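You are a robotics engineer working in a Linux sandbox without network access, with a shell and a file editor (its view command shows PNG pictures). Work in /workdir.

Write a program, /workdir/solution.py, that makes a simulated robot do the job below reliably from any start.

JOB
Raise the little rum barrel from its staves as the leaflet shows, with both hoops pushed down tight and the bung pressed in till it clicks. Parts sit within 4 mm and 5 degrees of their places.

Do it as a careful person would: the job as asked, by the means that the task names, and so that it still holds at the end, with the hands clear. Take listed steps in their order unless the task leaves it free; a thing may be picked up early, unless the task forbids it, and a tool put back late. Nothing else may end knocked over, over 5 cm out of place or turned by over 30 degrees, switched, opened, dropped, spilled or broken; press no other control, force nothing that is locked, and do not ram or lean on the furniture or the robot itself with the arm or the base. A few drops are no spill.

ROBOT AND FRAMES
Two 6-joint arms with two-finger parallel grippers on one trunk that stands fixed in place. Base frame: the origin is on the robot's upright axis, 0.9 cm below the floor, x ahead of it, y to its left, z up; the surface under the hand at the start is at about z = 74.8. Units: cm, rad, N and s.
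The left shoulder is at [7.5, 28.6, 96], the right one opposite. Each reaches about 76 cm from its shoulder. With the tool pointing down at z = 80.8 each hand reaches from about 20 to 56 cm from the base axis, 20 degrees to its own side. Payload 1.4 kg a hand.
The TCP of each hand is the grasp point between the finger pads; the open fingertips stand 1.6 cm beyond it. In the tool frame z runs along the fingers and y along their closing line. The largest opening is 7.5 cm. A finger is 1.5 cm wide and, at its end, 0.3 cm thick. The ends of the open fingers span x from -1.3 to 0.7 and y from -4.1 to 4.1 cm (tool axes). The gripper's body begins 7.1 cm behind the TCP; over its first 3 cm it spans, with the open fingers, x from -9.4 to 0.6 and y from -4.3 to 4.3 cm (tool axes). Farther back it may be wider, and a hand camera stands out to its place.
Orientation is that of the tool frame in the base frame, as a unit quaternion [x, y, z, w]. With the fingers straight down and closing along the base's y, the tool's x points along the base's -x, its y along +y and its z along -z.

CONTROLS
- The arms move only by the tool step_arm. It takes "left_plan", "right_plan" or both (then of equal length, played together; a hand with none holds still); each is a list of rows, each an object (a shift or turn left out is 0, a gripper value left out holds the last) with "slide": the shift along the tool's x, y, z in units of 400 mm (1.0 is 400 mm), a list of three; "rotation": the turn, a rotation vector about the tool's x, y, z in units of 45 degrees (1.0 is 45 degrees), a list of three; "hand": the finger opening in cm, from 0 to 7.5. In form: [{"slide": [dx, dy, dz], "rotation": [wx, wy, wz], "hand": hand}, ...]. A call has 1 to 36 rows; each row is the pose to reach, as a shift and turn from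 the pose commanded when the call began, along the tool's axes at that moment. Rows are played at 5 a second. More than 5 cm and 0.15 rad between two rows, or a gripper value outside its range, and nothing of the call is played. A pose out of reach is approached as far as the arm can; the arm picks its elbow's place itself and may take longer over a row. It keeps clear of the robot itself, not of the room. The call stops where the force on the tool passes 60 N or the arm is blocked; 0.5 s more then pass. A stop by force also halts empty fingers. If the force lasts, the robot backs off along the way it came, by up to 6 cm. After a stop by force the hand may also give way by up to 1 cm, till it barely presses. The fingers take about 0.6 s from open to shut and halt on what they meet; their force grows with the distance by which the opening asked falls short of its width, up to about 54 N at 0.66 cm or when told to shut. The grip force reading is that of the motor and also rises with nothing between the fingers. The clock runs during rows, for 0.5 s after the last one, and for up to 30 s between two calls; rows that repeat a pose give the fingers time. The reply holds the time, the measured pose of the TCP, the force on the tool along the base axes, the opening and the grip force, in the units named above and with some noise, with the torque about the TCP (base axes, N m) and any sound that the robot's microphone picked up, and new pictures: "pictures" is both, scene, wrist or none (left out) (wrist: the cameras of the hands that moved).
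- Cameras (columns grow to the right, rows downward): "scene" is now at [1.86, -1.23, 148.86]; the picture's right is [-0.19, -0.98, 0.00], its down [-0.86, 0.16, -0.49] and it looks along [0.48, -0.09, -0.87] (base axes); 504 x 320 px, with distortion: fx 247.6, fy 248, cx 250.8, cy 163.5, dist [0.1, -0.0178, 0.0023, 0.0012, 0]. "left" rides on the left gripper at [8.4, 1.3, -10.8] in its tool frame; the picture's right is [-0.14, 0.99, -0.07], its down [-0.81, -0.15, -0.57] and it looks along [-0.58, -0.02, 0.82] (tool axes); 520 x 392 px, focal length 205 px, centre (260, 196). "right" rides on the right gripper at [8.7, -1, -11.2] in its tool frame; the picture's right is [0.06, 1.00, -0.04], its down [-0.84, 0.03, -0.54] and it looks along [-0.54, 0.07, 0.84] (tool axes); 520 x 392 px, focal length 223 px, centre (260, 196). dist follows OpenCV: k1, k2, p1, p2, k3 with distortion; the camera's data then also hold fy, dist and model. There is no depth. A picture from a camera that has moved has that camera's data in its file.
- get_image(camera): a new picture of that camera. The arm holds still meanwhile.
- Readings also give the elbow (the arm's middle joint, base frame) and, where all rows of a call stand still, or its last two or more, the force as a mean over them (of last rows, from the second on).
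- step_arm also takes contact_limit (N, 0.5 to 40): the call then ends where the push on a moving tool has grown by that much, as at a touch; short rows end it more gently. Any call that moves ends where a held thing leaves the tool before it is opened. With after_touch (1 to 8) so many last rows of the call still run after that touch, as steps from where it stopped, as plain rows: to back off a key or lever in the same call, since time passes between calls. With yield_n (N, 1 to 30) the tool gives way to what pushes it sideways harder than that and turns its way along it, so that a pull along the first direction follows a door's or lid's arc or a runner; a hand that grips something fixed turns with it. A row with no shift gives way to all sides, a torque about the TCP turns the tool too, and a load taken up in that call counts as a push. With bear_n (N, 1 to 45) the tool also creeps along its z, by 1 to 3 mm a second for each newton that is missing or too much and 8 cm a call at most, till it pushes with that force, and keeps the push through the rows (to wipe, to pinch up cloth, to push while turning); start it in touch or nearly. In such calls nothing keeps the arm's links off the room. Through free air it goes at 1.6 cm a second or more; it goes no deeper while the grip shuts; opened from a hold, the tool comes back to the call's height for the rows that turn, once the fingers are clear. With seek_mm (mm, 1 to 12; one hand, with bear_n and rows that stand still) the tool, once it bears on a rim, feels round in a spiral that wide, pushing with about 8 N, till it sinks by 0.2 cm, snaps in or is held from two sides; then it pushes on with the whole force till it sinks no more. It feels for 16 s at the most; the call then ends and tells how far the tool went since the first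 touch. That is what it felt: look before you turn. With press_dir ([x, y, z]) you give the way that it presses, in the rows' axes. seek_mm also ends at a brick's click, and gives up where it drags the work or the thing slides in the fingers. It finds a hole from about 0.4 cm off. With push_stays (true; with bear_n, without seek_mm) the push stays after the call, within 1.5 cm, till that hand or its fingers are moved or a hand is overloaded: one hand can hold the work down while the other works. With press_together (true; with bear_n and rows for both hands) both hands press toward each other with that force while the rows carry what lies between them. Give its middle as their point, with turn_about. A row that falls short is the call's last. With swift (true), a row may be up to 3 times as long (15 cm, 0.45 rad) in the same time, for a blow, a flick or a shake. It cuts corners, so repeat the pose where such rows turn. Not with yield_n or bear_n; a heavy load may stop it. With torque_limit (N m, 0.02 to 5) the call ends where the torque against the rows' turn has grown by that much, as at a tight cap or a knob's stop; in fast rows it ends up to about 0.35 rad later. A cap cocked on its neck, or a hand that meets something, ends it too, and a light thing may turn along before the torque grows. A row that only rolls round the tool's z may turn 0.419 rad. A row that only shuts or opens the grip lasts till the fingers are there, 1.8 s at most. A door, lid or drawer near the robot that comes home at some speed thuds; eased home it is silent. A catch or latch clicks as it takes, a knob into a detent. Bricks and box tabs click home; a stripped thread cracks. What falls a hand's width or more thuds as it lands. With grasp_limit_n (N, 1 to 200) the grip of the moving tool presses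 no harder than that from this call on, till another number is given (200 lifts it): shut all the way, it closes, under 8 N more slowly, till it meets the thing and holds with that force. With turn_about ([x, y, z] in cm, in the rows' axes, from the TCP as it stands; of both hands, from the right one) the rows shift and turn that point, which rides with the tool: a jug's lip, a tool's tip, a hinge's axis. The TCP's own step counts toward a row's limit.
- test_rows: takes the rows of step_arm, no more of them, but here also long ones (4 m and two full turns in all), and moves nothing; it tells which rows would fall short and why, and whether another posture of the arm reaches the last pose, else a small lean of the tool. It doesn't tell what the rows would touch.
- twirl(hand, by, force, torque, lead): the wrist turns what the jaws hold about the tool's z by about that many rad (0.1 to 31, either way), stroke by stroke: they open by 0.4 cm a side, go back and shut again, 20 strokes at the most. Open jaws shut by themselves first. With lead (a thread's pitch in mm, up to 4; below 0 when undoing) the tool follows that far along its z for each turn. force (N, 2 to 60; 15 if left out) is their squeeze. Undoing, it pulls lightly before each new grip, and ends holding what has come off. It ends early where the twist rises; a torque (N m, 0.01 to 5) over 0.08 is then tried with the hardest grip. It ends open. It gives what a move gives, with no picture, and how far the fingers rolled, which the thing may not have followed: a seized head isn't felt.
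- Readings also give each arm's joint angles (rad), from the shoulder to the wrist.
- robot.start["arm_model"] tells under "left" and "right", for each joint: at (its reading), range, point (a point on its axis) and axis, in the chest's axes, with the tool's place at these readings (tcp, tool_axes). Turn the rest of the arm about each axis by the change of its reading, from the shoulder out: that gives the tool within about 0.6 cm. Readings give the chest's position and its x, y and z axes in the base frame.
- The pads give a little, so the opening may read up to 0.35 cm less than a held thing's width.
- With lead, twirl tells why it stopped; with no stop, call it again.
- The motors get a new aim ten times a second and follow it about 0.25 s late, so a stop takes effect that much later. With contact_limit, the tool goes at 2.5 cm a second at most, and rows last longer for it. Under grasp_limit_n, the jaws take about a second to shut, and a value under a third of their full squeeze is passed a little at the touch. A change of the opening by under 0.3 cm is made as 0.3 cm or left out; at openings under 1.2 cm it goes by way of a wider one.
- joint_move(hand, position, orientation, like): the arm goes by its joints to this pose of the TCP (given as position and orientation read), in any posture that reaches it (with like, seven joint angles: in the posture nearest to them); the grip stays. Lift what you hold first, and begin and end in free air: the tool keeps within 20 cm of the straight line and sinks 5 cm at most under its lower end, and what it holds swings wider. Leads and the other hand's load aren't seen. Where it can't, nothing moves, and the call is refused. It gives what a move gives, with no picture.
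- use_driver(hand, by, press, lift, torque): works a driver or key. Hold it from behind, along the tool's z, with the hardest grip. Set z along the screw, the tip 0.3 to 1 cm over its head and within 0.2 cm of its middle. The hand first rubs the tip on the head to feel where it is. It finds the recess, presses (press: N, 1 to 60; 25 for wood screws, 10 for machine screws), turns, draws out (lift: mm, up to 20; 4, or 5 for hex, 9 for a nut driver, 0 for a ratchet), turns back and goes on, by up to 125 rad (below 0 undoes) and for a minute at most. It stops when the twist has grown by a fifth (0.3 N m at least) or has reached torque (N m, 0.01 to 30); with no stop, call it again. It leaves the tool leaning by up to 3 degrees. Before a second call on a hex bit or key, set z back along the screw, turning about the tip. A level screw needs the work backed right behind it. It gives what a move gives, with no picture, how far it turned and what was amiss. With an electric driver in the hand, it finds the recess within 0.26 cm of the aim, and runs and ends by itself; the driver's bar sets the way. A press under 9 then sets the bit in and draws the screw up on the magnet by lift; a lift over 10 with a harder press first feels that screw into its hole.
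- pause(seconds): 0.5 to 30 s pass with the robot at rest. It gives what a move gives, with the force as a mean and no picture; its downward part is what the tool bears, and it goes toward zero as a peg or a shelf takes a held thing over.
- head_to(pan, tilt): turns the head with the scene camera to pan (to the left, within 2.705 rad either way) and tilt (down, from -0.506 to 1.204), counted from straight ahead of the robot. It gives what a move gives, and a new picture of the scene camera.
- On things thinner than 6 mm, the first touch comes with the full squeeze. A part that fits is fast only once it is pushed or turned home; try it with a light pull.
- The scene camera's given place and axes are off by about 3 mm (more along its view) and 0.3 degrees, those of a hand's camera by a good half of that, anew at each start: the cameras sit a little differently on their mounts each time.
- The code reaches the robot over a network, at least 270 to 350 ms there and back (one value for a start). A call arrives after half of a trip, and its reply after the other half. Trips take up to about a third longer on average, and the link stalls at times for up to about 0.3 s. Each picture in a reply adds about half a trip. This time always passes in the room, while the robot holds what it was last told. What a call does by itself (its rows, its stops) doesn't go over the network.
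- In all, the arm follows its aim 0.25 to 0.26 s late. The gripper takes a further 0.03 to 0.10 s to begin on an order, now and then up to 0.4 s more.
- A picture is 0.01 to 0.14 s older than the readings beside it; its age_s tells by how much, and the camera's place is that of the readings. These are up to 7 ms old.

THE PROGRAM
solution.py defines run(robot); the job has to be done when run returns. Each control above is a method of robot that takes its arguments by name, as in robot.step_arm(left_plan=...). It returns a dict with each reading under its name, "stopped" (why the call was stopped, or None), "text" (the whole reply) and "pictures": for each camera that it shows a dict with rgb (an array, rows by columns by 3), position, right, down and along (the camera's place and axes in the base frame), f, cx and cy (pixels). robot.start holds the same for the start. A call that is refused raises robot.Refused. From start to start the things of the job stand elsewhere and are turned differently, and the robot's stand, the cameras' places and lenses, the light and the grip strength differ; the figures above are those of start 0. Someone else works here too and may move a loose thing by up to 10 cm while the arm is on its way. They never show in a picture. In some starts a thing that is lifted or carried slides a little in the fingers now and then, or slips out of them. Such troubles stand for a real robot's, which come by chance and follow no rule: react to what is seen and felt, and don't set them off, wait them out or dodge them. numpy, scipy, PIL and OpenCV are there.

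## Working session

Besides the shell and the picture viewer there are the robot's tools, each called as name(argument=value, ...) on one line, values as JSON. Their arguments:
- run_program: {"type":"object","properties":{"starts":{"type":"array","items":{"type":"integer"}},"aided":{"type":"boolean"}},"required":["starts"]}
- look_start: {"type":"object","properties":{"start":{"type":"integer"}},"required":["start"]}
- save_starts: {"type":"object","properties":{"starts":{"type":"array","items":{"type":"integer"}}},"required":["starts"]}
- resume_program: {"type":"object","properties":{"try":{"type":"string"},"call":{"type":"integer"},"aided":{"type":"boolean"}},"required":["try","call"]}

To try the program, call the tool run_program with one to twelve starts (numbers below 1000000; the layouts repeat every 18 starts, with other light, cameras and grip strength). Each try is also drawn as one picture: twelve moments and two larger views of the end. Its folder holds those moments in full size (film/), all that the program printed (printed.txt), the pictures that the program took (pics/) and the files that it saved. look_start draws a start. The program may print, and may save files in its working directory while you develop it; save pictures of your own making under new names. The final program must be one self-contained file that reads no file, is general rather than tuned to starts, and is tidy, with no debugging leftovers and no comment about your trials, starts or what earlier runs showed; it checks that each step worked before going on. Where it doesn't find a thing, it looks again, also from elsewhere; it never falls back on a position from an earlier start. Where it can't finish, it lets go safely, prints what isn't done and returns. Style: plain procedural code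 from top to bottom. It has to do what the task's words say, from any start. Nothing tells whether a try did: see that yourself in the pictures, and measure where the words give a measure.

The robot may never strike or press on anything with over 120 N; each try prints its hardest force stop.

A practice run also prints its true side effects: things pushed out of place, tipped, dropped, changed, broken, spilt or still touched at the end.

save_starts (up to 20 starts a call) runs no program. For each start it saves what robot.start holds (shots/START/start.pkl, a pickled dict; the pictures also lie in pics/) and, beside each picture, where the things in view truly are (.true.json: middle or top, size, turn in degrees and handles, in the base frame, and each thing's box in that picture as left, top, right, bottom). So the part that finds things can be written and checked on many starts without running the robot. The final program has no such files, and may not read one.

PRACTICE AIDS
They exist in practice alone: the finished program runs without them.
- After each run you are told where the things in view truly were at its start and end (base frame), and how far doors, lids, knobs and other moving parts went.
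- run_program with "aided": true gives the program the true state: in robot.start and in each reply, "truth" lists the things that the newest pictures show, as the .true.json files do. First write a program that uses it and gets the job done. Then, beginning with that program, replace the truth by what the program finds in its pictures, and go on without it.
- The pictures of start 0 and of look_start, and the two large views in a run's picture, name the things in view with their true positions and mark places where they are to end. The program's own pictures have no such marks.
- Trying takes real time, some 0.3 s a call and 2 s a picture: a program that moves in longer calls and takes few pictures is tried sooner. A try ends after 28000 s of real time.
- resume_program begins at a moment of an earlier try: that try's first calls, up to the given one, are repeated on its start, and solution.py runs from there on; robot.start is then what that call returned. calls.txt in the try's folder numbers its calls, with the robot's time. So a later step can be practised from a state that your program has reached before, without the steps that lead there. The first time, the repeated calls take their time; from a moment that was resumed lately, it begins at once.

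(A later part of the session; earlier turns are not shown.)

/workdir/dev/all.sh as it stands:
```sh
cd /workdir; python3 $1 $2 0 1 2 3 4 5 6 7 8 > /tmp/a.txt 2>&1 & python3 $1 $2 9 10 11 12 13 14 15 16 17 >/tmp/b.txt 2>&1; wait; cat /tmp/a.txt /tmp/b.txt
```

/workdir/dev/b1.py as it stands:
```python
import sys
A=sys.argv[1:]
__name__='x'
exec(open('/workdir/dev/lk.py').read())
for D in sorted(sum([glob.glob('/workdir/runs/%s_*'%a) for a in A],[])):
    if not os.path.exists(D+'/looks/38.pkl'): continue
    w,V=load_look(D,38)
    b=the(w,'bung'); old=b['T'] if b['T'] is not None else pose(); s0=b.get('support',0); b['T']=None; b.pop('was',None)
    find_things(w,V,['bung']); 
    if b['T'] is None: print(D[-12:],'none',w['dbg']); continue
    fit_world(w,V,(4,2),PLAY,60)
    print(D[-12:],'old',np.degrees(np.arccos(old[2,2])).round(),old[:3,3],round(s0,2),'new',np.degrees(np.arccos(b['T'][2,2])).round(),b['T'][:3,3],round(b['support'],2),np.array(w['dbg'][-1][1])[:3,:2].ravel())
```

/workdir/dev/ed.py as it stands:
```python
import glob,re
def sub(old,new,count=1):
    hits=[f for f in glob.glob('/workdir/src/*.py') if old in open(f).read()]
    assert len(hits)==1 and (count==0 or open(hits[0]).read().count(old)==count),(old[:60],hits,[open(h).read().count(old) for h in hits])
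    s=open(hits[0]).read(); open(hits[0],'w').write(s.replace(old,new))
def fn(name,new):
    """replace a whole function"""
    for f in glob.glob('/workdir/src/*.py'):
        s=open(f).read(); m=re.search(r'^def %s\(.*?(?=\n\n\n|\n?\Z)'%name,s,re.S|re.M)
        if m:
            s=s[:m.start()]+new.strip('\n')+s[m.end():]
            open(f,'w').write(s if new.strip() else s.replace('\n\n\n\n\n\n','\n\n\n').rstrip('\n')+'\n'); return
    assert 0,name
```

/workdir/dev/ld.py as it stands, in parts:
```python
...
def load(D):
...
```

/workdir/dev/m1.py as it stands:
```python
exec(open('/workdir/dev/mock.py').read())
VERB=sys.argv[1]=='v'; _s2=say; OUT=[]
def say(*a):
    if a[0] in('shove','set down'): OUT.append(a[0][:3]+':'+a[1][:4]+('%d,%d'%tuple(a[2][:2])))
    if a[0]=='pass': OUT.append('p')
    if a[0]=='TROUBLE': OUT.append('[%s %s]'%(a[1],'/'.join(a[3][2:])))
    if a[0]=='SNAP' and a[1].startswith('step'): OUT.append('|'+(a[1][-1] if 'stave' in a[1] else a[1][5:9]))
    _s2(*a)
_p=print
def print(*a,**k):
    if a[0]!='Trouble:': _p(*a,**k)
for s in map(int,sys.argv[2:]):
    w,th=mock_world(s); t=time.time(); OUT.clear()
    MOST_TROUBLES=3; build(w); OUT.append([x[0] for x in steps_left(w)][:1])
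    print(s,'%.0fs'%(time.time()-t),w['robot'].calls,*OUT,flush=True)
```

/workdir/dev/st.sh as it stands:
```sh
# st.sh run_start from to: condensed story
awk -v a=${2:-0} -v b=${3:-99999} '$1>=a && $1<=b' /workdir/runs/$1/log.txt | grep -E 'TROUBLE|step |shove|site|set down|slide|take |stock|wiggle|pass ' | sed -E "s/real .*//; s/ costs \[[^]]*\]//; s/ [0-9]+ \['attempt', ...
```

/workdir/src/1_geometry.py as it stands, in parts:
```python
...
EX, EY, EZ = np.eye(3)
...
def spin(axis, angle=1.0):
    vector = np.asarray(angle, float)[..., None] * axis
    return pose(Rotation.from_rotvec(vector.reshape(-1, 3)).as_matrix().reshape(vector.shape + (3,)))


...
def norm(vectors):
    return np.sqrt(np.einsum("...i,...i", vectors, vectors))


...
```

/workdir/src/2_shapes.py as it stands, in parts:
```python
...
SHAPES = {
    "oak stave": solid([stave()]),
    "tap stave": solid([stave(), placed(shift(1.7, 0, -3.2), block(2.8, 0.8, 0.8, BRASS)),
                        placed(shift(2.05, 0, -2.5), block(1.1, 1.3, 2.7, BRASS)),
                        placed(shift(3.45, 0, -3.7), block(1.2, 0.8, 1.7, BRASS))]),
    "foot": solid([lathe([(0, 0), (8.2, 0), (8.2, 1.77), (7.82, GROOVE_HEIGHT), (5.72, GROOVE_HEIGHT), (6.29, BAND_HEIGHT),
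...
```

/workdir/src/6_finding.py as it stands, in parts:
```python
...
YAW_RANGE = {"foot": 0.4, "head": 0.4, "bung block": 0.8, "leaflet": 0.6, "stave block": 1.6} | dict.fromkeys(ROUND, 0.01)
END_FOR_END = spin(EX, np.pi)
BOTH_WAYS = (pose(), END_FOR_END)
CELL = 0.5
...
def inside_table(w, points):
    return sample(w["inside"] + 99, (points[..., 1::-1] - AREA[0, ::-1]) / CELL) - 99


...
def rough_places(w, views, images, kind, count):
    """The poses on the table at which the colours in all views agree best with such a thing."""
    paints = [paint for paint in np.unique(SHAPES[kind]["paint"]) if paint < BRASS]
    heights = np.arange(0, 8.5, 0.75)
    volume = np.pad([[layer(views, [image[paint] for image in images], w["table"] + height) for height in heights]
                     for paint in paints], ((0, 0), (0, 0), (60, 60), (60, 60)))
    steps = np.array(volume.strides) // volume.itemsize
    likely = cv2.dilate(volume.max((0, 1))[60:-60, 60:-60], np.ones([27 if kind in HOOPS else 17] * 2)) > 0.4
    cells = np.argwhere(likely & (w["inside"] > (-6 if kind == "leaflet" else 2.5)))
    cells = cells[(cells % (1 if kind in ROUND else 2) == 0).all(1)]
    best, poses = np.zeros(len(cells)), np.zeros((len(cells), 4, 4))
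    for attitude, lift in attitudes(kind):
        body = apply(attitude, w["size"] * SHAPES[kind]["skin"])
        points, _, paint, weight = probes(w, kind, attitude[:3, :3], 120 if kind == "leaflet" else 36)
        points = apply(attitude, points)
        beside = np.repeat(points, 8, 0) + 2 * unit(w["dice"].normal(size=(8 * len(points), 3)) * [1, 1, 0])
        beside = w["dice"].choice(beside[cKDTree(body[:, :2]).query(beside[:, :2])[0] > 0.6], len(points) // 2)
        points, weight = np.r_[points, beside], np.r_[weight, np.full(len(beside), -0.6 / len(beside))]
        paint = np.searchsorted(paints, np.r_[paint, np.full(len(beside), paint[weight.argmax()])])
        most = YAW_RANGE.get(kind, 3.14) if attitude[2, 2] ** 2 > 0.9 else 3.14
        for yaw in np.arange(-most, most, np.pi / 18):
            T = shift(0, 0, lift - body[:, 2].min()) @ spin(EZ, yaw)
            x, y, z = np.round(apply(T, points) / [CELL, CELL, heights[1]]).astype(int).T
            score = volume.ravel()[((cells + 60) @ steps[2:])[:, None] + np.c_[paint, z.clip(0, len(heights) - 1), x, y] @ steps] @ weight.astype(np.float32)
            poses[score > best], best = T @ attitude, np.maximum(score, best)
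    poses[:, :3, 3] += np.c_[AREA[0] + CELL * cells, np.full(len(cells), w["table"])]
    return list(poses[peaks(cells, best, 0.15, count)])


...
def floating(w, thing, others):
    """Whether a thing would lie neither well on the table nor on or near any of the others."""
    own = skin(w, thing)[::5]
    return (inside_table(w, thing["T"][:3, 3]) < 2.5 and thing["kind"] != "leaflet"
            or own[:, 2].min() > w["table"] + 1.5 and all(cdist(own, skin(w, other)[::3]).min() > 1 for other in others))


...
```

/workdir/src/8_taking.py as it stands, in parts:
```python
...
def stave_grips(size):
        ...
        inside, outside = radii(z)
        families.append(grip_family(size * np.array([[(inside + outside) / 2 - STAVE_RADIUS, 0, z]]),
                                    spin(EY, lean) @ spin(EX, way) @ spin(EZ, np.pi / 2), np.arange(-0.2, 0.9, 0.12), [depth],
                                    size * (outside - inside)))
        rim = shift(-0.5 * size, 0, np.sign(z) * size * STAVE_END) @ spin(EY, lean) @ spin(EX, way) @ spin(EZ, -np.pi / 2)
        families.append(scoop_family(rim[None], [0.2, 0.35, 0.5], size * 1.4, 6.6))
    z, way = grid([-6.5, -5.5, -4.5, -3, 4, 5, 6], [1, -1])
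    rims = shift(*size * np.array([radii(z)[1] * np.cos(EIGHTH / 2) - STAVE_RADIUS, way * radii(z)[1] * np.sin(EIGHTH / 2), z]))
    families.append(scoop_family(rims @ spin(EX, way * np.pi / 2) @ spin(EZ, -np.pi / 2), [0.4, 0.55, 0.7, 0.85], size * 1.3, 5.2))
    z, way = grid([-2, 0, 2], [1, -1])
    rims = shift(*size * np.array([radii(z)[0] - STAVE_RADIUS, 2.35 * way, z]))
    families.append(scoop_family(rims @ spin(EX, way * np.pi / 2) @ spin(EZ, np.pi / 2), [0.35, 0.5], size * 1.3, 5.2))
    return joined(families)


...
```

View /workdir/pics/m.png

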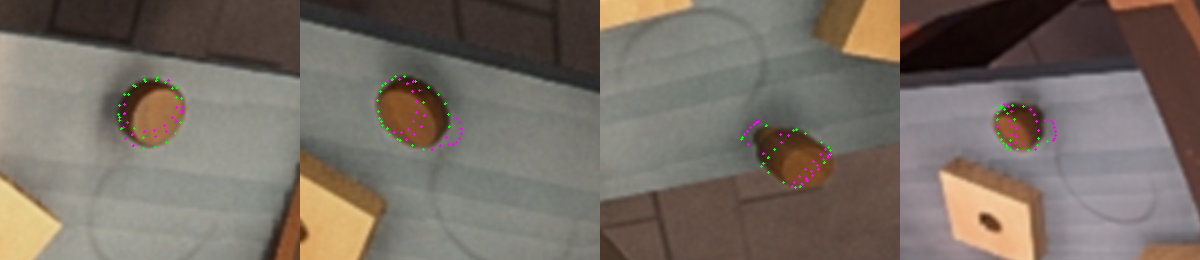

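```bash
cd /workdir && cat > /tmp/e2.py <<'EOF'
exec(open('/workdir/dev/ed.py').read())
sub('''(w["inside"] > (-6 if kind == "leaflet" else 2.5)))''','''(w["inside"] > FROM_EDGE[kind]))''')
sub('''    return (inside_table(w, thing["T"][:3, 3]) < 2.5 and thing["kind"] != "leaflet"
''','''    return (inside_table(w, thing["T"][:3, 3]) < FROM_EDGE[thing["kind"]] and thing["kind"] != "leaflet"
''')
sub('''END_FOR_END = spin(EX, np.pi)
''','''FROM_EDGE = {kind: shape["radius"] / 5 for kind, shape in SHAPES.items()} | {"leaflet": -6}      # of the table, at least
END_FOR_END = spin(EX, np.pi)
''')
EOF
python3 /tmp/e2.py; python3 dev/b1.py 039 | head -1; sh dev/st.sh 040_start50 0 9999 190
```

```text
/039_start19 old 42.0 [ 24.94 -24.43  74.94] 0.57 new 0.0 [ 23.79 -25.27  74.41] 0.91 [0.56 0.9  0.46 0.42 0.5  0.22]
38 stock foot:88 stav:92 stav:92 head:93 o93 o93 o93 o95 o90 o96 tap :91 o89 bung:94 wide:79 smal:74 bung:91
38 SNAP step foot 
38 site [38. 0.] ['head oak stave']
38 take oak stave [38.7 8.06 74.99] left grip [-1.28 -0.18 5.13] [0.98 0.2 0. ] 7.18
50 TROUBLE the left hand missed its grip on the oak stave ['ready_foot place_foot move_part set_down fetch pick_up take close_on']
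50 SNAP step foot 
52 site [38. 0.] ['head oak stave']
52 take oak stave [38.67 8.03 74.95] left grip [-1.16 0. 4.48] [1. 0. 0.] 6.18
55 TROUBLE the oak stave is not where it was thought to be ['ready_foot place_foot move_part set_down fetch pick_up take approach confirm']
55 SNAP step foot 
118 stock foot:88 stav:93 stav:97 head:94 o92 o79 o83 o94 o88 o93 tap :90 o94 bung:95 wide:80 smal:72 bung:91
118 site [38. 0.] ['head oak stave']
118 take oak stave [41.48 9.11 76.81] right grip [-0.51 -0.11 4.4 ] [ 0.03 0.98 -0.2 ] 3.26
129 pass right [ 0.07 0. -2.79] [-1. 0. 0.]
153 set down oak stave [35.88 33.17 76.26]
168 site [38. 0.] ['head']
168 take head [31.5 -1.98 74.42] right grip [-0.2 0. 2.77] [ 0. -0. -1.] 5.34
178 set down head [ 35.7 -46.7 74.34]
191 site [38. 0.] []
191 slide foot [58.76 -0.52] [38. 0.] 0.90 right 0.99
210 site [38.23 -0.09] []
244 SNAP step stave 1 
247 take tap stave [51.54 22.48 82.81] left grip [-1.12 -0.51 7.13] [ 0.19 0.39 -0.9 ] 3.56
257 pass left [-0.18 -0.11 -2.37] [0.01 0.98 0.2 ]
282 pass right [-1.13 0.45 7.18] [ 0.2 -0.28 -0.94]
361 SNAP step stave 2 
366 take oak stave [35.99 33.2 76.2 ] left grip [ 0.21 0. -2.02] [-1. 0. 0.] 7.18
378 pass left [-1.12 0.51 7.13] [ 0.19 -0.39 -0.9 ]
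449 SNAP step stave 3 
454 take oak stave [45.3 35.77 74.96] left grip [-1.11 0. -5.07] [1. 0. 0.] 7.18
464 pass left [-1.13 0.45 7.18] [ 0.2 -0.28 -0.94]
537 SNAP step stave 4 
542 take oak stave [ 28.32 -18.95 74.83] right grip [-1.23 0. -4.92] [ 0.97 -0. -0.25] 7.18
556 pass right [-0.08 0.03 0.46] [ 0. 0.88 -0.48]
575 pass left [-1.06 0.65 6.85] [ 0.13 -0.77 -0.62]
644 SNAP step stave 5 
649 take oak stave [ 63.88 -29.24 76.21] right grip [-1.08 -0.63 6.92] [ 0.15 0.69 -0.71] 3.56
709 SNAP step stave 6 
714 take oak stave [ 60.61 -31.59 75.18] right grip [-3.63 -0.4 8.85] [ 0.39 0.25 -0.89] 7.40
780 SNAP step stave 7 
784 take oak stave [29.97 17.26 75.02] left grip [-1.24 0. 3.85] [0.97 0. 0.25] 7.18
794 pass left [-0.39 -0.11 -4.19] [0.03 0.98 0.2 ]
813 pass right [-1.11 0.56 7.06] [ 0.18 -0.5 -0.85]
880 SNAP step stave 8 
885 take oak stave [66.04 23.57 75.12] left grip [-2.41 1.62 4.67] [ 0.73 -0.64 -0.25] 6.00
898 TROUBLE the left hand missed its grip on the oak stave ['raise_stave bring fetch pick_up take close_on']
898 SNAP step stave 8 
900 take oak stave [66.03 23.5 75.09] left grip [-2.64 1.64 4.43] [ 0.75 -0.66 -0.1 ] 6.00
903 TROUBLE the oak stave is not where it was thought to be ['raise_stave bring fetch pick_up take approach confirm']
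903 SNAP step stave 8 
971 stock foot:87 stav:91 stav:95 head:91 o69 o64 o75 o94 o84 o66 tap :80 o78 bung:94 wide:80 smal:74 bung:91
971 take oak stave [67.6 23.42 75.08] left grip [-2.75 1.51 6.57] [ 0.75 -0.66 -0.1 ] 6.00
984 TROUBLE the left hand missed its grip on the oak stave ['raise_stave bring fetch pick_up take close_on']
984 SNAP step stave 8 
986 take oak stave [67.64 23.46 75.02] left grip [-2.72 1.49 6.81] [ 0.73 -0.64 -0.25] 6.00
989 TROUBLE the oak stave is not where it was thought to be ['raise_stave bring fetch pick_up take approach confirm']
989 SNAP step stave 8 
1053 stock foot:87 stav:91 stav:93 head:92 o75 o71 o70 o84 o88 o73 tap :71 o77 bung:97 wide:80 smal:67 bung:92
1053 take oak stave [72.78 23.38 75.07] left grip [-3.25 2.93 -7.34] [ 0.38 -0.89 0.25] 6.00
1064 pass left [-1.12 -0.51 7.13] [ 0.19 0.39 -0.9 ]
1066 TROUBLE the oak stave slipped out of the left hand ['raise_stave bring fetch pass_on travel follow play_rows check_hold']
```

```bash
cd /workdir && cat > dev/takes.py <<'EOF'
import glob,re,sys
for f in sorted(sum([glob.glob('/workdir/runs/%s*/log.txt'%a) for a in sys.argv[2:]],[])):
    L=open(f).read().split('\n')
    for i,l in enumerate(L):
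        if re.match(r'\d+ take (oak|tap)',l):
            out='?'
            for m in L[i+1:i+60]:
                if 'TROUBLE' in m: out=m.split('TROUBLE')[1].split('[')[0]; break
                if 'inspect' in m: out='ok'+m.split('inspect')[1]; break
            l=re.sub(r' +',' ',re.sub(r'costs \[[^]]*\]','',l))
            if re.search(sys.argv[1],l+' => '+out): print(f.split('/')[-2][:3]+'_'+f.split('start')[1][:2],l[:110],'=>',re.sub(' +',' ',out)[:60])
EOF
python3 dev/takes.py '(6.00|7.40) =>|=> [^o]' 03[4-9] 040; python3 dev/takes.py '.' 03[4-9] 040 | wc -l;  awk '$1>=885 && $1<=903' runs/040_start50/log.txt | cut -c1-170; python3 dev/lk.py 40_50 2 1.3 $(ls runs/040_start50/looks | sed 's/.pkl//' | sort -n | awk '$1>=890 && $1<=903' | tail -3) 982
```

```text
037_18 702 take oak stave [66.97 2.95 75.65] left grip [-3.17 -1.91 -6.52] [ 0.62 0.74 -0.25] 6.00 => ok 2 0.83 0.88 [-0.14 -0.11 -0.08 0.24 -0.2 0.6 ]
037_21 145 take oak stave [59.63 -7.69 75.3 ] right grip [-3.77 0.4 -8.36] [ 0.35 -0.25 0.9 ] 7.40 => ok 1 0.85 0.85 [ 0.02 0.02 -0.02 -0.42 0.46 0.06]
037_21 258 take oak stave [56.75 7.03 75.32] left grip [-3.4 0.4 7.09] [ 0.63 -0.25 -0.73] 7.40 => ok 1 0.90 0.90 [ 0.01 0.06 0.01 -1.04 -0.17 -0.42]
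037_22 38 take oak stave [60.42 4.99 74.39] left grip [-3.28 -2.18 6.04] [ 0.51 0.83 -0.25] 6.00 => ok 28 0.60 0.84 [-0.02 -0.16 -0.05 -0.08 -0.31 1.08]
037_22 93 take tap stave [26.34 27.57 75.75] left grip [ 0.77 -0.18 -3.03] [-0.98 0.2 0. ] 6.54 =>  the left hand missed its grip on the tap stave 7 
037_22 105 take tap stave [26.34 27.56 75.72] left grip [ 0.77 -0.18 -3.03] [-0.98 0.2 0. ] 6.54 =>  the left arm was stopped: stopped in row 1 (left hand): the
037_22 535 take oak stave [61.53 13.22 74.43] left grip [-2.88 2.18 5.25] [ 0.51 -0.83 0.25] 6.00 => ok 29 0.12 0.91 [-0.2 -0.06 -0.33 -0.71 -0.13 -0.18]
037_22 940 take oak stave [63.94 -9.43 74.42] right grip [-3.96 -0.4 7.76] [ 0.39 0.25 -0.89] 7.40 =>  the oak stave is not where it was thought to be 8 
037_22 983 take oak stave [ 68.26 -15.26 74.38] right grip [-3.08 -2.18 6.04] [ 0.51 0.83 -0.25] 6.00 =>  the right hand missed its grip on the oak stave 7 
037_23 131 take oak stave [ 35.32 -68.31 78.83] right grip [-0.04 0. -2.68] [-0.97 0. -0.25] 7.07 =>  the oak stave is not where it was thought to be 8 
037_23 166 take oak stave [56.05 -6.4 75.21] left grip [-3.64 -0.16 8.71] [ 0.4 0.1 -0.91] 7.40 => ok 1 0.90 0.90 [-0. 0. 0. 0.1 0.27 0.06]
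037_32 38 take oak stave [38.96 6.55 75.05] left grip [-1.45 0. 5.17] [1. 0. 0.] 7.18 =>  the left arm was stopped: stopped in row 7 (left hand): the
037_32 90 take oak stave [39.01 6.45 75. ] left grip [-1.46 0. -5.17] [1. 0. 0.] 7.18 =>  the left hand missed its grip on the oak stave 9 
039_24 480 take oak stave [52.55 35.54 75.5 ] left grip [-1.21 0. -4.67] [ 0.97 -0. -0.25] 6.93 =>  the oak stave is not where it was thought to be 8 
039_24 645 take oak stave [61.02 15.43 75.5 ] left grip [-2.8 1.33 -6.23] [ 0.73 -0.64 -0.25] 6.00 =>  the left hand missed its grip on the oak stave 7 
039_24 951 take oak stave [60.88 15.72 75.37] left grip [-1.3 0. 5.16] [ 0.96 0. -0.3 ] 6.93 =>  the oak stave is not where it was thought to be 8 
039_25 469 take oak stave [68.37 7.61 75.01] left grip [-2.59 -1.26 -5.64] [0.73 0.64 0.25] 6.00 =>  the left hand missed its grip on the oak stave 7 
039_25 484 take oak stave [ 65.57 -23.22 74.98] right grip [-3.3 -2.75 5.56] [0.39 0.92 0.1 ] 6.00 => ok 40 0.33 0.64 [ 0.21 -0.15 0.17 0.05 -0.74 1.07]
039_27 533 take oak stave [ 44.94 -12.39 75.65] right grip [-2.82 -1.78 5.51] [0.62 0.74 0.25] 6.00 => ok 12 0.33 0.79 [ 0.06 0.01 -0.1 -1.25 0.68 0.42]
039_27 661 take oak stave [ 55.03 -18.43 75.67] right grip [-2.53 -1.9 3.54] [0.62 0.74 0.25] 6.00 =>  the right hand missed its grip on the oak stave 7 
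039_28 319 take oak stave [63.32 -4.18 74.81] right grip [-3.02 2.29 -6.61] [ 0.52 -0.85 0.1 ] 6.00 => ok 40 0.19 0.38 [-0.01 0.09 -0.44 2.88 0.03 -0.55]
039_28 881 take oak stave [67.16 6.9 74.8 ] left grip [-3.98 0.4 8.16] [ 0.39 -0.25 -0.89] 7.40 => ok 1 0.85 0.85 [-0.01 0.06 -0.02 -0.72 -0.48 -0.25]
039_28 1022 take oak stave [ 61.96 -38.84 74.78] right grip [-2.71 1.34 6.11] [ 0.75 -0.66 -0.1 ] 6.00 =>  the right hand missed its grip on the oak stave 7 
039_28 1146 take oak stave [ 61.94 -38.81 74.77] right grip [-3.03 1.92 -4.3 ] [ 0.64 -0.76 -0.1 ] 6.00 =>  the oak stave is not where it was thought to be 8 
039_28 1203 take oak stave [ 76.78 -44.4 74.8 ] right grip [-3.45 2.8 6.35] [ 0.38 -0.89 -0.25] 6.00 => ok 40 0.64 0.64 [ 0.03 -0.09 0.04 0.19 0.59 -0.05]
039_29 38 take oak stave [64.02 -9.46 74.76] right grip [-2.78 -1.27 -6.06] [ 0.73 0.64 -0.25] 6.00 =>  the oak stave is not where it was thought to be 10 
039_29 478 take oak stave [61.39 4.32 74.74] left grip [-3.01 1.3 -6.29] [ 0.75 -0.66 -0.1 ] 6.00 =>  the left hand missed its grip on the oak stave 7 
039_29 491 take oak stave [ 49.75 -34.12 75.29] right grip [-0.44 0.04 3.55] [ 0.98 -0.2 0. ] 6.80 =>  the right hand stayed 1.0 cm off its aim 8 
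039_29 540 take oak stave [64.37 -6.04 74.81] left grip [-2.91 2.55 -7.36] [ 0.32 -0.76 0.56] 6.00 => ok 27 0.40 0.72 [-0.03 0.02 -0.32 -0.89 -2.82 -0.09]
039_29 750 take oak stave [61.6 16.21 74.74] left grip [-3.98 0.4 8.17] [ 0.39 -0.25 -0.89] 7.40 => ok 1 0.93 0.93 [ 0.06 0.02 -0.01 -0.75 -0.06 -0.52]
039_29 971 take oak stave [ 66.41 -17.5 74.66] right grip [-3.33 -2.33 6.12] [ 0.52 0.85 -0.1 ] 6.00 =>  the oak stave is not where it was thought to be 8 
039_29 1038 take oak stave [ 66.23 -21.67 74.7 ] right grip [-3.96 -0.9 7.35] [ 0.44 0.56 -0.7 ] 7.40 => ok 4 0.71 0.87 [ 0.04 0.08 -0.01 -1.57 0.17 0.13]
040_37 1139 take oak stave [58.87 6.3 80.78] right grip [-0.27 0. -3.6 ] [-0.73 -0. 0.68] 7.09 =>  the right hand stayed 1.7 cm off its aim 8 
040_42 418 take oak stave [52.41 35.53 75.39] left grip [-1.21 0. -4.67] [ 0.97 -0. -0.25] 6.93 =>  the oak stave is not where it was thought to be 8 
040_42 865 take oak stave [61.07 15.62 75.31] left grip [-2.8 1.33 -6.23] [ 0.73 -0.64 -0.25] 6.00 => ok 40 0.20 0.58 [ 0.28 0.19 0.03 -0.89 1.18 2.46]
040_43 530 take oak stave [ 65.48 -23.38 75.14] right grip [-2.99 -1.22 -6.04] [ 0.75 0.66 -0.1 ] 6.00 =>  the right hand missed its grip on the oak stave 7 
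040_43 545 take oak stave [ 65.46 -23.45 75.16] right grip [-2.96 -1.5 -5.3 ] [ 0.53 0.63 -0.56] 6.00 =>  the oak stave is not where it was thought to be 8 
040_43 610 take oak stave [ 67.51 -23.37 75.16] right grip [-2.99 -1.22 -6.04] [ 0.75 0.66 -0.1 ] 6.00 => ok 10 0.75 0.80 [ 0.02 -0.05 0.06 0.29 -0.29 -0.11]
040_43 699 take oak stave [67.51 6.51 75.17] left grip [-2.95 -1.19 -6.6 ] [0.73 0.64 0.25] 6.00 => ok 24 0.46 0.76 [ 0.17 -0.22 0.33 2.29 1.81 -0.04]
040_46 425 take oak stave [ 60.57 -38.43 75.03] right grip [-0.89 0. -5.73] [0.73 0. 0.68] 5.80 =>  the right hand stayed 0.8 cm off its aim 8 
040_46 631 take oak stave [65.21 4.44 74.93] left grip [-3.93 0.4 7.56] [ 0.51 -0.25 -0.82] 7.40 => ok 1 0.95 0.95 [-0.05 0.06 -0.1 -0.81 -0.23 0.17]
040_47 78 take oak stave [61.66 16.06 74.56] left grip [-3.98 0.4 8.16] [ 0.39 -0.25 -0.89] 7.40 => ok 1 0.86 0.86 [ 0.06 0.02 0.01 -0.72 0.03 -0.55]
040_47 127 take oak stave [60.47 4.31 74.61] right grip [-2.91 -2.55 -7.35] [0.32 0.76 0.56] 6.00 => ok 40 0.20 0.62 [ 0.12 0.03 0.24 -2.42 3.03 -0.47]
040_47 700 take oak stave [ 50.16 -31.76 75.01] right grip [-0.33 0. 4.42] [ 0.97 -0. -0.25] 6.79 =>  the right hand stayed 0.9 cm off its aim 8 
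040_47 714 take oak stave [64.06 -9.58 74.62] left grip [-2.81 -1.12 -7.35] [0.62 0.54 0.56] 6.00 =>  the left hand missed its grip on the oak stave 7 
040_47 771 take oak stave [65.11 -9.31 74.57] left grip [-3.4 -2.25 -6.05] [ 0.51 0.83 -0.25] 6.00 => ok 1 0.88 0.88 [ 0.03 -0.05 0.08 0.23 -0.44 0.22]
040_47 847 take oak stave [65.1 0.73 74.66] right grip [-3.1 -2.3 6.34] [ 0.51 0.83 -0.25] 6.00 => ok 40 0.47 0.62 [ 0.09 -0.09 -0.24 1.52 0.49 0.38]
040_47 976 take oak stave [ 50.11 -32.09 74.66] right grip [-3.2 2.76 -6.05] [ 0.38 -0.89 -0.25] 6.00 => ok 1 0.88 0.88 [ 0.01 -0.04 0.01 0.48 0.08 0.3 ]
040_49 680 take oak stave [ 62.45 -37.55 73.49] right grip [-2.92 1.72 -6.75] [ 0.62 -0.74 0.25] 6.00 =>  the right hand stayed 0.9 cm off its aim 8 
040_49 692 take oak stave [63.88 5.55 73.53] left grip [-3.09 2.77 5.47] [ 0.38 -0.89 0.25] 6.00 => ok 40 0.24 0.52 [-0.12 -0.06 -0.14 0.79 -0.25 0.68]
040_49 814 take oak stave [ 62.39 -37.48 73.45] right grip [-2.95 1.76 -6.52] [ 0.64 -0.76 0.1 ] 6.00 => ok 37 0.09 0.96 [ 0.2 -0.14 -0.18 2.06 -0.17 1.18]
040_50 38 take oak stave [38.7 8.06 74.99] left grip [-1.28 -0.18 5.13] [0.98 0.2 0. ] 7.18 =>  the left hand missed its grip on the oak stave 9 
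040_50 52 take oak stave [38.67 8.03 74.95] left grip [-1.16 0. 4.48] [1. 0. 0.] 6.18 =>  the oak stave is not where it was thought to be 10 
040_50 714 take oak stave [ 60.61 -31.59 75.18] right grip [-3.63 -0.4 8.85] [ 0.39 0.25 -0.89] 7.40 => ok 5 0.13 0.94 [-0.02 0.12 0.01 -0.24 0.63 -1.1 ]
040_50 885 take oak stave [66.04 23.57 75.12] left grip [-2.41 1.62 4.67] [ 0.73 -0.64 -0.25] 6.00 =>  the left hand missed its grip on the oak stave 7 
040_50 900 take oak stave [66.03 23.5 75.09] left grip [-2.64 1.64 4.43] [ 0.75 -0.66 -0.1 ] 6.00 =>  the oak stave is not where it was thought to be 8 
040_50 971 take oak stave [67.6 23.42 75.08] left grip [-2.75 1.51 6.57] [ 0.75 -0.66 -0.1 ] 6.00 =>  the left hand missed its grip on the oak stave 7 
040_50 986 take oak stave [67.64 23.46 75.02] left grip [-2.72 1.49 6.81] [ 0.73 -0.64 -0.25] 6.00 =>  the oak stave is not where it was thought to be 8 
040_50 1053 take oak stave [72.78 23.38 75.07] left grip [-3.25 2.93 -7.34] [ 0.38 -0.89 0.25] 6.00 => ok 17 0.33 0.77 [-0.05 -0.23 -0.18 1.11 -2.64 0.77]
173
885 placing [0.67 0.88]
885 take oak stave [66.04 23.57 75.12] left costs [12.6  inf] grip [-2.41  1.62  4.67] [ 0.73 -0.64 -0.25] 6.00
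886      . l [60.25 27.33 82.09] op 6.01 F [-5  1  1] e [-3  2 -4  9  2  2]
888     look l wide 72/85 stav 82/44 oak  96/104
889      . l [61.83 26.95 79.64] op 6.01 F [-4  0  2] e [ 2 -5  8 -2 -1  0]
890     look l wide 79/75 stav 85/29 oak  95/104
890   steer left miss 0.23 [-0.11 -0.07 -0.19] [-0.04 -0.05  0.05] [ 0.02  0.02 -0.  ]
891      . l [62.98 26.98 77.95] op 6.01 F [-4 -1  1] e [ 5 -2  2  7  4  4]
892     look l wide 76/63 oak  87/93
892   steer left miss 0.27 [-0.11 -0.19 -0.15] [0.09 0.15 0.02] [0.06 0.06 0.01]
893      . l [62.98 26.99 77.97] op 6.01 F [-6  0  1] e [ 5 -3  4  6  5  5]
894     look l wide 76/63 oak  87/93
894   steer left miss 0.27 [-0.11 -0.19 -0.16] [0.1  0.17 0.  ] [0.1  0.1  0.01]
895      . l [64.51 27.1  77.95] op 6.01 F [-6  0  1] e [ 3  0 -3 10  1 -1]
896      . l [64.54 27.18 77.87] op 0.00 F [-4  0  1] e [ 1  2 -4  9 -2 -1]
897      . l [64.56 27.18 77.89] op 5.98 F [-4  1  1] e [ 0  2 -4  9 -3 -3]
898      . l [61.73 27.13 81.73] op 5.98 F [ 7 -1 -2] e [  0   6   2 -13   4   0]
898 TROUBLE the left hand missed its grip on the oak stave 7 ['attempt', 'raise_stave', 'bring', 'fetch', 'pick_up', 'take', 'close_on']
898 SNAP step stave 8 real 1485 s, clock 1535, cpu 125, size 1.072
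899      . l [ 32.78  42.81 106.3 ] op 5.98 F [1 1 1] e [ 2  3 -1  1 -2  0]
900 placing [0.67 0.88]
900 take oak stave [66.03 23.5  75.09] left costs [14.1  inf] grip [-2.64  1.64  4.43] [ 0.75 -0.66 -0.1 ] 6.00
901      . l [60.27 26.18 82.23] op 5.98 F [-1  2  2] e [ 0 -4  7  1  5 -1]
903     look l stav 89/26 oak  15/59 wide 62/105
903 TROUBLE the oak stave is not where it was thought to be 8 ['attempt', 'raise_stave', 'bring', 'fetch', 'pick_up', 'take', 'approach', 'confirm']
903 SNAP step stave 8 real 1495 s, clock 1550, cpu 125, size 1.072Traceback (most recent call last):
  File "/workdir/dev/lk.py", line 15, in <module>
    a,_,crop=a.partition(':'); n=int(a.rstrip('lr-')); w,V=load_look(D,n)
                                                           ~~~~~~~~~^^^^^
  File "/workdir/dev/lk.py", line 4, in load_look
    d=pickle.load(open(f'{D}/looks/{n}.pkl','rb')); w=dict(d,dice=np.random.default_rng(0),dbg=[]); w['doubt']=w['doubt'].astype(float); V=[]; w['inside']=d['inside'].astype(np.float32) if 'inside' in d else pickle.load(open(glob.glob(D+'/snap*')[0],'rb'))['inside']
                  ~~~~^^^^^^^^^^^^^^^^^^^^^^^^^^^
FileNotFoundError: [Errno 2] No such file or directory: '/workdir/runs/040_start50/looks/982.pkl'
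```

View /workdir/pics/m.png

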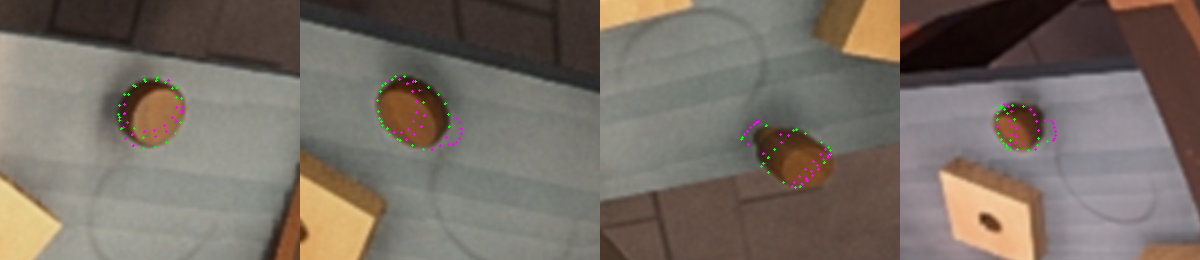

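```bash
cd /workdir && cat > dev/shoves.py <<'EOF'
import glob,re,sys,pickle,os,numpy as np
np.set_printoptions(precision=1,suppress=True)
for f in sorted(sum([glob.glob('/workdir/runs/%s*/log.txt'%a) for a in sys.argv[1:]],[])):
    L=open(f).read().split('\n'); D=os.path.dirname(f)
    for i,l in enumerate(L):
        if re.match(r'\d+ shove',l):
            out='?'; n0=int(l.split()[0])
            for m in L[i+1:i+200]:
                if 'TROUBLE' in m: out=m.split('TROUBLE')[1].split('[')[0]; break
                if 'stock' in m:
                    ns=sorted(int(x[:-4]) for x in os.listdir(D+'/looks'))
                    a=pickle.load(open(D+'/looks/%d.pkl'%max(n for n in ns if n<=n0),'rb')); b=pickle.load(open(D+'/looks/%s.pkl'%m.split()[0],'rb'))
                    P=np.array([t['T'][:3,3] for t in a['things'] if t['T'] is not None])
                    out=[(t['kind'],t['T'][:3,3]) for t in b['things'] if t['T'] is not None and np.linalg.norm(P-t['T'][:3,3],axis=1).min()>0.8]; break
            print(D[-11:],re.sub(' +',' ',l),'=>',out)
EOF
python3 dev/shoves.py 03[4-9] 040 | sed 's/array//g'; cat dev/mock.py
```

```text
037_start18 38 shove oak stave [ 62.94 -10.82 75.76] to [ 62.94 -10.82 75.76] right 18.71 => [('oak stave', ([ 60.9, -11.7,  75.7]))]
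037_start18 86 shove oak stave [ 60.91 -11.74 75.73] to [ 62.04 -19.66 75.73] right 15.04 => [('oak stave', ([ 61.1, -19.6,  75.7]))]
037_start18 135 shove oak stave [ 61.1 -19.57 75.74] to [ 61.1 -19.57 75.74] right 8.28 => [('oak stave', ([ 59.8, -19.2,  75.7]))]
039_start29 1265 shove head [32.29 -5. 74.33] to [36.25 1.95 74.33] right 3.77 False => [('head', ([34.8, -2. , 74.4]))]
039_start29 1336 shove head [34.8 -1.98 74.39] to [31.53 -4.28 74.39] left 4.04 False => [('head', ([32.9, -3.8, 74.4]))]
039_start29 1450 shove head [32.9 -3.75 74.37] to [34.61 -0.13 74.37] right 4.26 False => [('head', ([34.4, -1.1, 74.4]))]
039_start29 1522 shove head [34.39 -1.07 74.35] to [31.65 -3.98 74.35] left 3.76 False => [('head', ([32.2, -3.7, 74.4]))]
040_start37 60 shove oak stave [60.36 12.43 76.5 ] to [60.17 4.43 76.5 ] left 12.72 True => [('oak stave', ([61.1,  6.7, 76.4])), ('bung', ([ 23.8, -25.5,  74.7]))]
exec(open('/workdir/dev/ld.py').read())
# kinematic stand-in: the arms go exactly where they are aimed, looks confirm everything
class Mock:
    class Refused(Exception): pass
    def __init__(s,w): s.w=w; s.rows=0; s.calls=0; s.width=0
    def reply(s,h,q,op=None):
        r=dict(stopped=None,text='',pictures={}); s.calls+=1
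        for k,a in s.w['arms'].items():
            T=tool_pose(k,q if k==h else a['read']); r[k+'_position']=T[:3,3]; r[k+'_orientation']=Rotation.from_matrix(T[:3,:3]).as_quat()
            r[k+'_opening']=op if k==h and op is not None else a['opening']; r[k+'_wrist_force']=[0,0,0]
        return r
    def step_arm(s,left_plan=None,right_plan=None,**k):
        h='left' if left_plan else 'right'; rows=left_plan or right_plan; s.rows+=len(rows); op=rows[0].get('hand')
        return s.reply(h,s.w['arms'][h].get('aim',s.w['arms'][h]['read']),s.width if op==0 else op)
    def joint_move(s,hand,position,orientation): return s.reply(hand,joints_for(hand,pose(Rotation.from_quat(orientation).as_matrix(),position)))
def look(w,*hands,**k):
    w['robot'].pics=getattr(w['robot'],'pics',0)+len(hands)
    for t in w['things']: t['shown'],t['support']=100,.9
    return []
_close=close_on
def close_on(w,hand,thing,grips,number):
    w['robot'].width=grips['width'][number]; _close(w,hand,thing,grips,number); w['robot'].width=0
def lose(thing): pass
def look_around(w): pass
def dev_reply(*a): pass
_say=say
def say(*a):
    if not a[0].startswith((' ','SNAP','seated')) and VERB: _say(*a)
VERB=True
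def mock_world(s):
    w,V,th=pickle.load(open(f'/tmp/det{s}.pkl','rb')); w['robot']=Mock(w); w['grips']={}; w['gathered']=0; w['clicked']=False
    for t in w['things']: t['sought']=2; t['missed']=[]
    for h,a in w['arms'].items(): a.update(push=np.zeros(3),trim=np.zeros(3),read=PARKED.copy(),command=tool_pose(h,PARKED),adrift=False)
    return w,th
def inspect(w,thing,*eyes): return look(w,*eyes)
sys.excepthook=lambda t,v,tb: print(t.__name__,v,[(f.name,f.lineno) for f in traceback.extract_tb(tb,99)][-4:])

def find_rivets(w): the(w,'foot')['seat']='foot'
def find_on_barrel(w,thing): thing['T']=the(w,'foot')['T']@seat_of(w,thing['kind'])
def bear(w,hand,push,*poses): glide(w,hand,*poses); return 'snap'
def study_staves(*a): return False
def push_down(w,hand,T,f): w['clicked']=True
```

```bash
cd /workdir && ls /tmp/det*.pkl | wc -l; cat > /tmp/e2.py <<'EOF'
exec(open('/workdir/dev/ed.py').read())
sub('''[0.4, 0.55, 0.7, 0.85], size * 1.3, 5.2))''','''[0.4, 0.55, 0.7], size * 1.3, 5.2))''')
EOF
python3 /tmp/e2.py; cp /tmp/a.txt /tmp/a0.txt; cp /tmp/b.txt /tmp/b0.txt; cat /tmp/a0.txt /tmp/b0.txt | cut -c1-330; sh dev/all.sh dev/m1.py q > /tmp/all1.txt 2>&1 &
sleep 1
```

```text
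26
13 58s 534 |foot set:head32,0 |1 p |2 p |3 p p |4 p |5 p |6 p p p p |7 p p |8 p |wide |head |smal |bung []
10 68s 569 |foot p p set:oak 46,33 p set:oak 34,17 |1 p |2 p |3 p |4 p |5 p p |6 p |7 p p |8 p p p p |wide |head |smal |bung []
```

```bash
cd /workdir && awk '$1>=425 && $1<=435' runs/040_start46/log.txt | cut -c1-150;  awk '$1>=700 && $1<=711' runs/040_start47/log.txt | cut -c1-150; awk '$1>=680 && $1<=689' runs/040_start49/log.txt | cut -c1-150; python3 dev/lk.py 40_46 3 1 434; cp pics/m.png /tmp/1.png; python3 dev/lk.py 40_47 3 1 711;  cp pics/m.png /tmp/2.png; python3 dev/lk.py 40_49 3 1 689; python3 -c "
import cv2,numpy as np
cv2.imwrite('/workdir/pics/m.png',np.hstack([cv2.imread(f) for f in ('/tmp/1.png','/tmp/2.png','/workdir/pics/m.png')]))"
```

```text
425 placing [0.86 0.74]
425 take oak stave [ 60.57 -38.43  75.03] right costs [12.8 17.9  inf 10.6  inf 18.6] grip [-0.89  0.   -5.73] [0.73 0.   0.68] 5.80
426      . r [ 55.32 -45.37  80.38] op 5.78 F [-7  4  0] e [ 3 -6  5 -6  5  3]
428     look r wide 65/159 oak  76/94 oak  71/72 stav 62/68 oak  28/76
429      . r [ 56.3  -43.78  77.99] op 5.78 F [ 5 -3  0] e [-1  0  0 -1 -1 -4]
430     look r wide 62/124 oak  91/87 oak  84/42 stav 49/54 oak  46/70
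430   steer right miss 0.28 [0.2  0.09 0.18] [-0.17  0.11  0.09] [0. 0. 0.]
431      . r [ 57.35 -42.98  77.48] op 5.78 F [-4  1  3] e [ -4 -12 -17  10  -5   9]
432     look r wide 18/109 oak  38/82 oak  35/41 stav 39/45 oak  45/55
432   steer right miss 1.18 [-0.75 -0.37 -0.83] [ 0.61 -0.76  0.05] [-0.21  0.16 -0.3 ]
433      . r [ 57.26 -42.71  77.12] op 5.78 F [ 5 -4  4] e [ -5  -8 -21   9 -21   6]
434     look r wide 18/106 oak  30/48 oak  35/39 stav 21/36 oak  31/59
434   steer right miss 0.78 [-0.66 -0.16 -0.4 ] [ 0.39 -1.74 -0.13] [-0.3   0.17 -0.3 ]
434 TROUBLE the right hand stayed 0.8 cm off its aim 8 ['attempt', 'raise_stave', 'bring', 'fetch', 'pick_up', 'take', 'approach', 'steer']
434 SNAP step stave 5 real 840 s, clock 802, cpu 89, size 0.995
435      . r [ 57.09 -42.66  81.74] op 5.78 F [-1  0 -2] e [ 0  2 11 -7 -1  2]
700 placing [ inf 0.63]
700 take oak stave [ 50.16 -31.76  75.01] right costs [12.1 12.7  inf  9.9] grip [-0.33  0.    4.42] [ 0.97 -0.   -0.25] 6.79
701      . r [ 48.   -27.7   81.16] op 6.88 F [-6  0  0] e [-3 -5  5 -5 -2 -4]
703     look r stav 95/59 oak  70/123 bung 91/57 oak  87/48
704      . r [ 47.45 -27.82  77.5 ] op 6.88 F [1 0 1] e [-1  0  0  0 -5  1]
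705     look r stav 96/61 oak  68/120 bung 93/57 oak  74/31
705   steer right miss 0.34 [ 0.1  -0.03 -0.32] [-1.85  1.53  0.93] [0. 0. 0.]
706      . r [ 47.31 -27.97  77.05] op 6.88 F [-6  0  1] e [-1  3  1  5 -1 -2]
707     look r stav 96/58 oak  79/115 bung 94/57
707   steer right miss 0.30 [ 0.13 -0.26  0.09] [-0.75  0.83  0.35] [0.06 0.02 0.04]
708      . r [ 47.6  -28.14  76.01] op 6.84 F [-4 -1  5] e [  0 -21   5  13  -6  -6]
709     look r stav 95/46 oak  86/100 bung 91/49
709   steer right miss 0.90 [ 0.01 -0.03 -0.9 ] [-0.83  0.75 -0.12] [ 0.08 -0.03 -0.3 ]
710      . r [ 47.63 -28.14  76.04] op 6.84 F [-6  0  6] e [ -2 -26  -2  29 -14  -7]
711     look r stav 92/47 oak  90/99 bung 91/50
711   steer right miss 0.93 [ 0.01 -0.03 -0.93] [-0.75  1.04 -0.16] [ 0.09 -0.09 -0.3 ]
711 TROUBLE the right hand stayed 0.9 cm off its aim 8 ['attempt', 'raise_stave', 'bring', 'fetch', 'pick_up', 'take', 'approach', 'steer']
711 SNAP step stave 7 real 1122 s, clock 1158, cpu 108, size 0.993
680 placing [1.01 0.61]
680 take oak stave [ 62.45 -37.55  73.49] right costs [12.7 13.9  inf 11.8] grip [-2.92  1.72 -6.75] [ 0.62 -0.74  0.25] 6.00
681      . r [ 56.64 -45.18  79.68] op 5.96 F [ 1 -1  2] e [ 1 -1  6 -3  6  4]
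683     look r smal 71/110 stav 11/25 oak  96/98
684      . r [ 59.   -44.73  77.96] op 5.96 F [-4  1  2] e [-2 -4  0  1  1 -2]
685     look r smal 70/89 oak  94/98
685   steer right miss 0.23 [ 0.14 -0.14 -0.13] [0.09 0.12 0.05] [ 0.    0.02 -0.02]
686      . r [ 60.75 -44.43  77.16] op 5.96 F [-3  0  4] e [-2 -9 -1 -9  5  2]
687     look r smal 66/73 oak  95/78
687   steer right miss 0.80 [ 0.25 -0.7  -0.29] [ 0.95  0.53 -0.28] [-0.13  0.16 -0.3 ]
688      . r [ 60.76 -44.36  77.23] op 5.96 F [ 0 -2  3] e [ -4 -14   1 -17   1   0]
689     look r smal 70/72 oak  96/78
689   steer right miss 0.85 [ 0.2  -0.77 -0.3 ] [ 1.42  0.52 -0.5 ] [-0.26  0.27 -0.3 ]
689 TROUBLE the right hand stayed 0.9 cm off its aim 8 ['attempt', 'raise_stave', 'bring', 'fetch', 'pick_up', 'take', 'approach', 'steer']
689 SNAP step stave 7 real 1206 s, clock 1123, cpu 114, size 0.980
```

View /workdir/pics/m.png

```text
read_image /workdir/pics/m.png failed: ret.returncode=1, ret.stderr=b'convert: the picture is 4680x392 pixels; each side may be at most 4096\n'
```

```bash
cd /workdir && python3 dev/lk.py 40_46 2 1 430 434; cp pics/m.png /tmp/1.png; python3 dev/lk.py 40_47 2 1 707 711;  cp pics/m.png /tmp/2.png; python3 dev/lk.py 40_49 2 1 685 689; python3 -c "
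import cv2,numpy as np
cv2.imwrite('/workdir/pics/m.png',np.vstack([cv2.imread(f) for f in ('/tmp/1.png','/tmp/2.png','/workdir/pics/m.png')]))"
```

```text
(no output)
```

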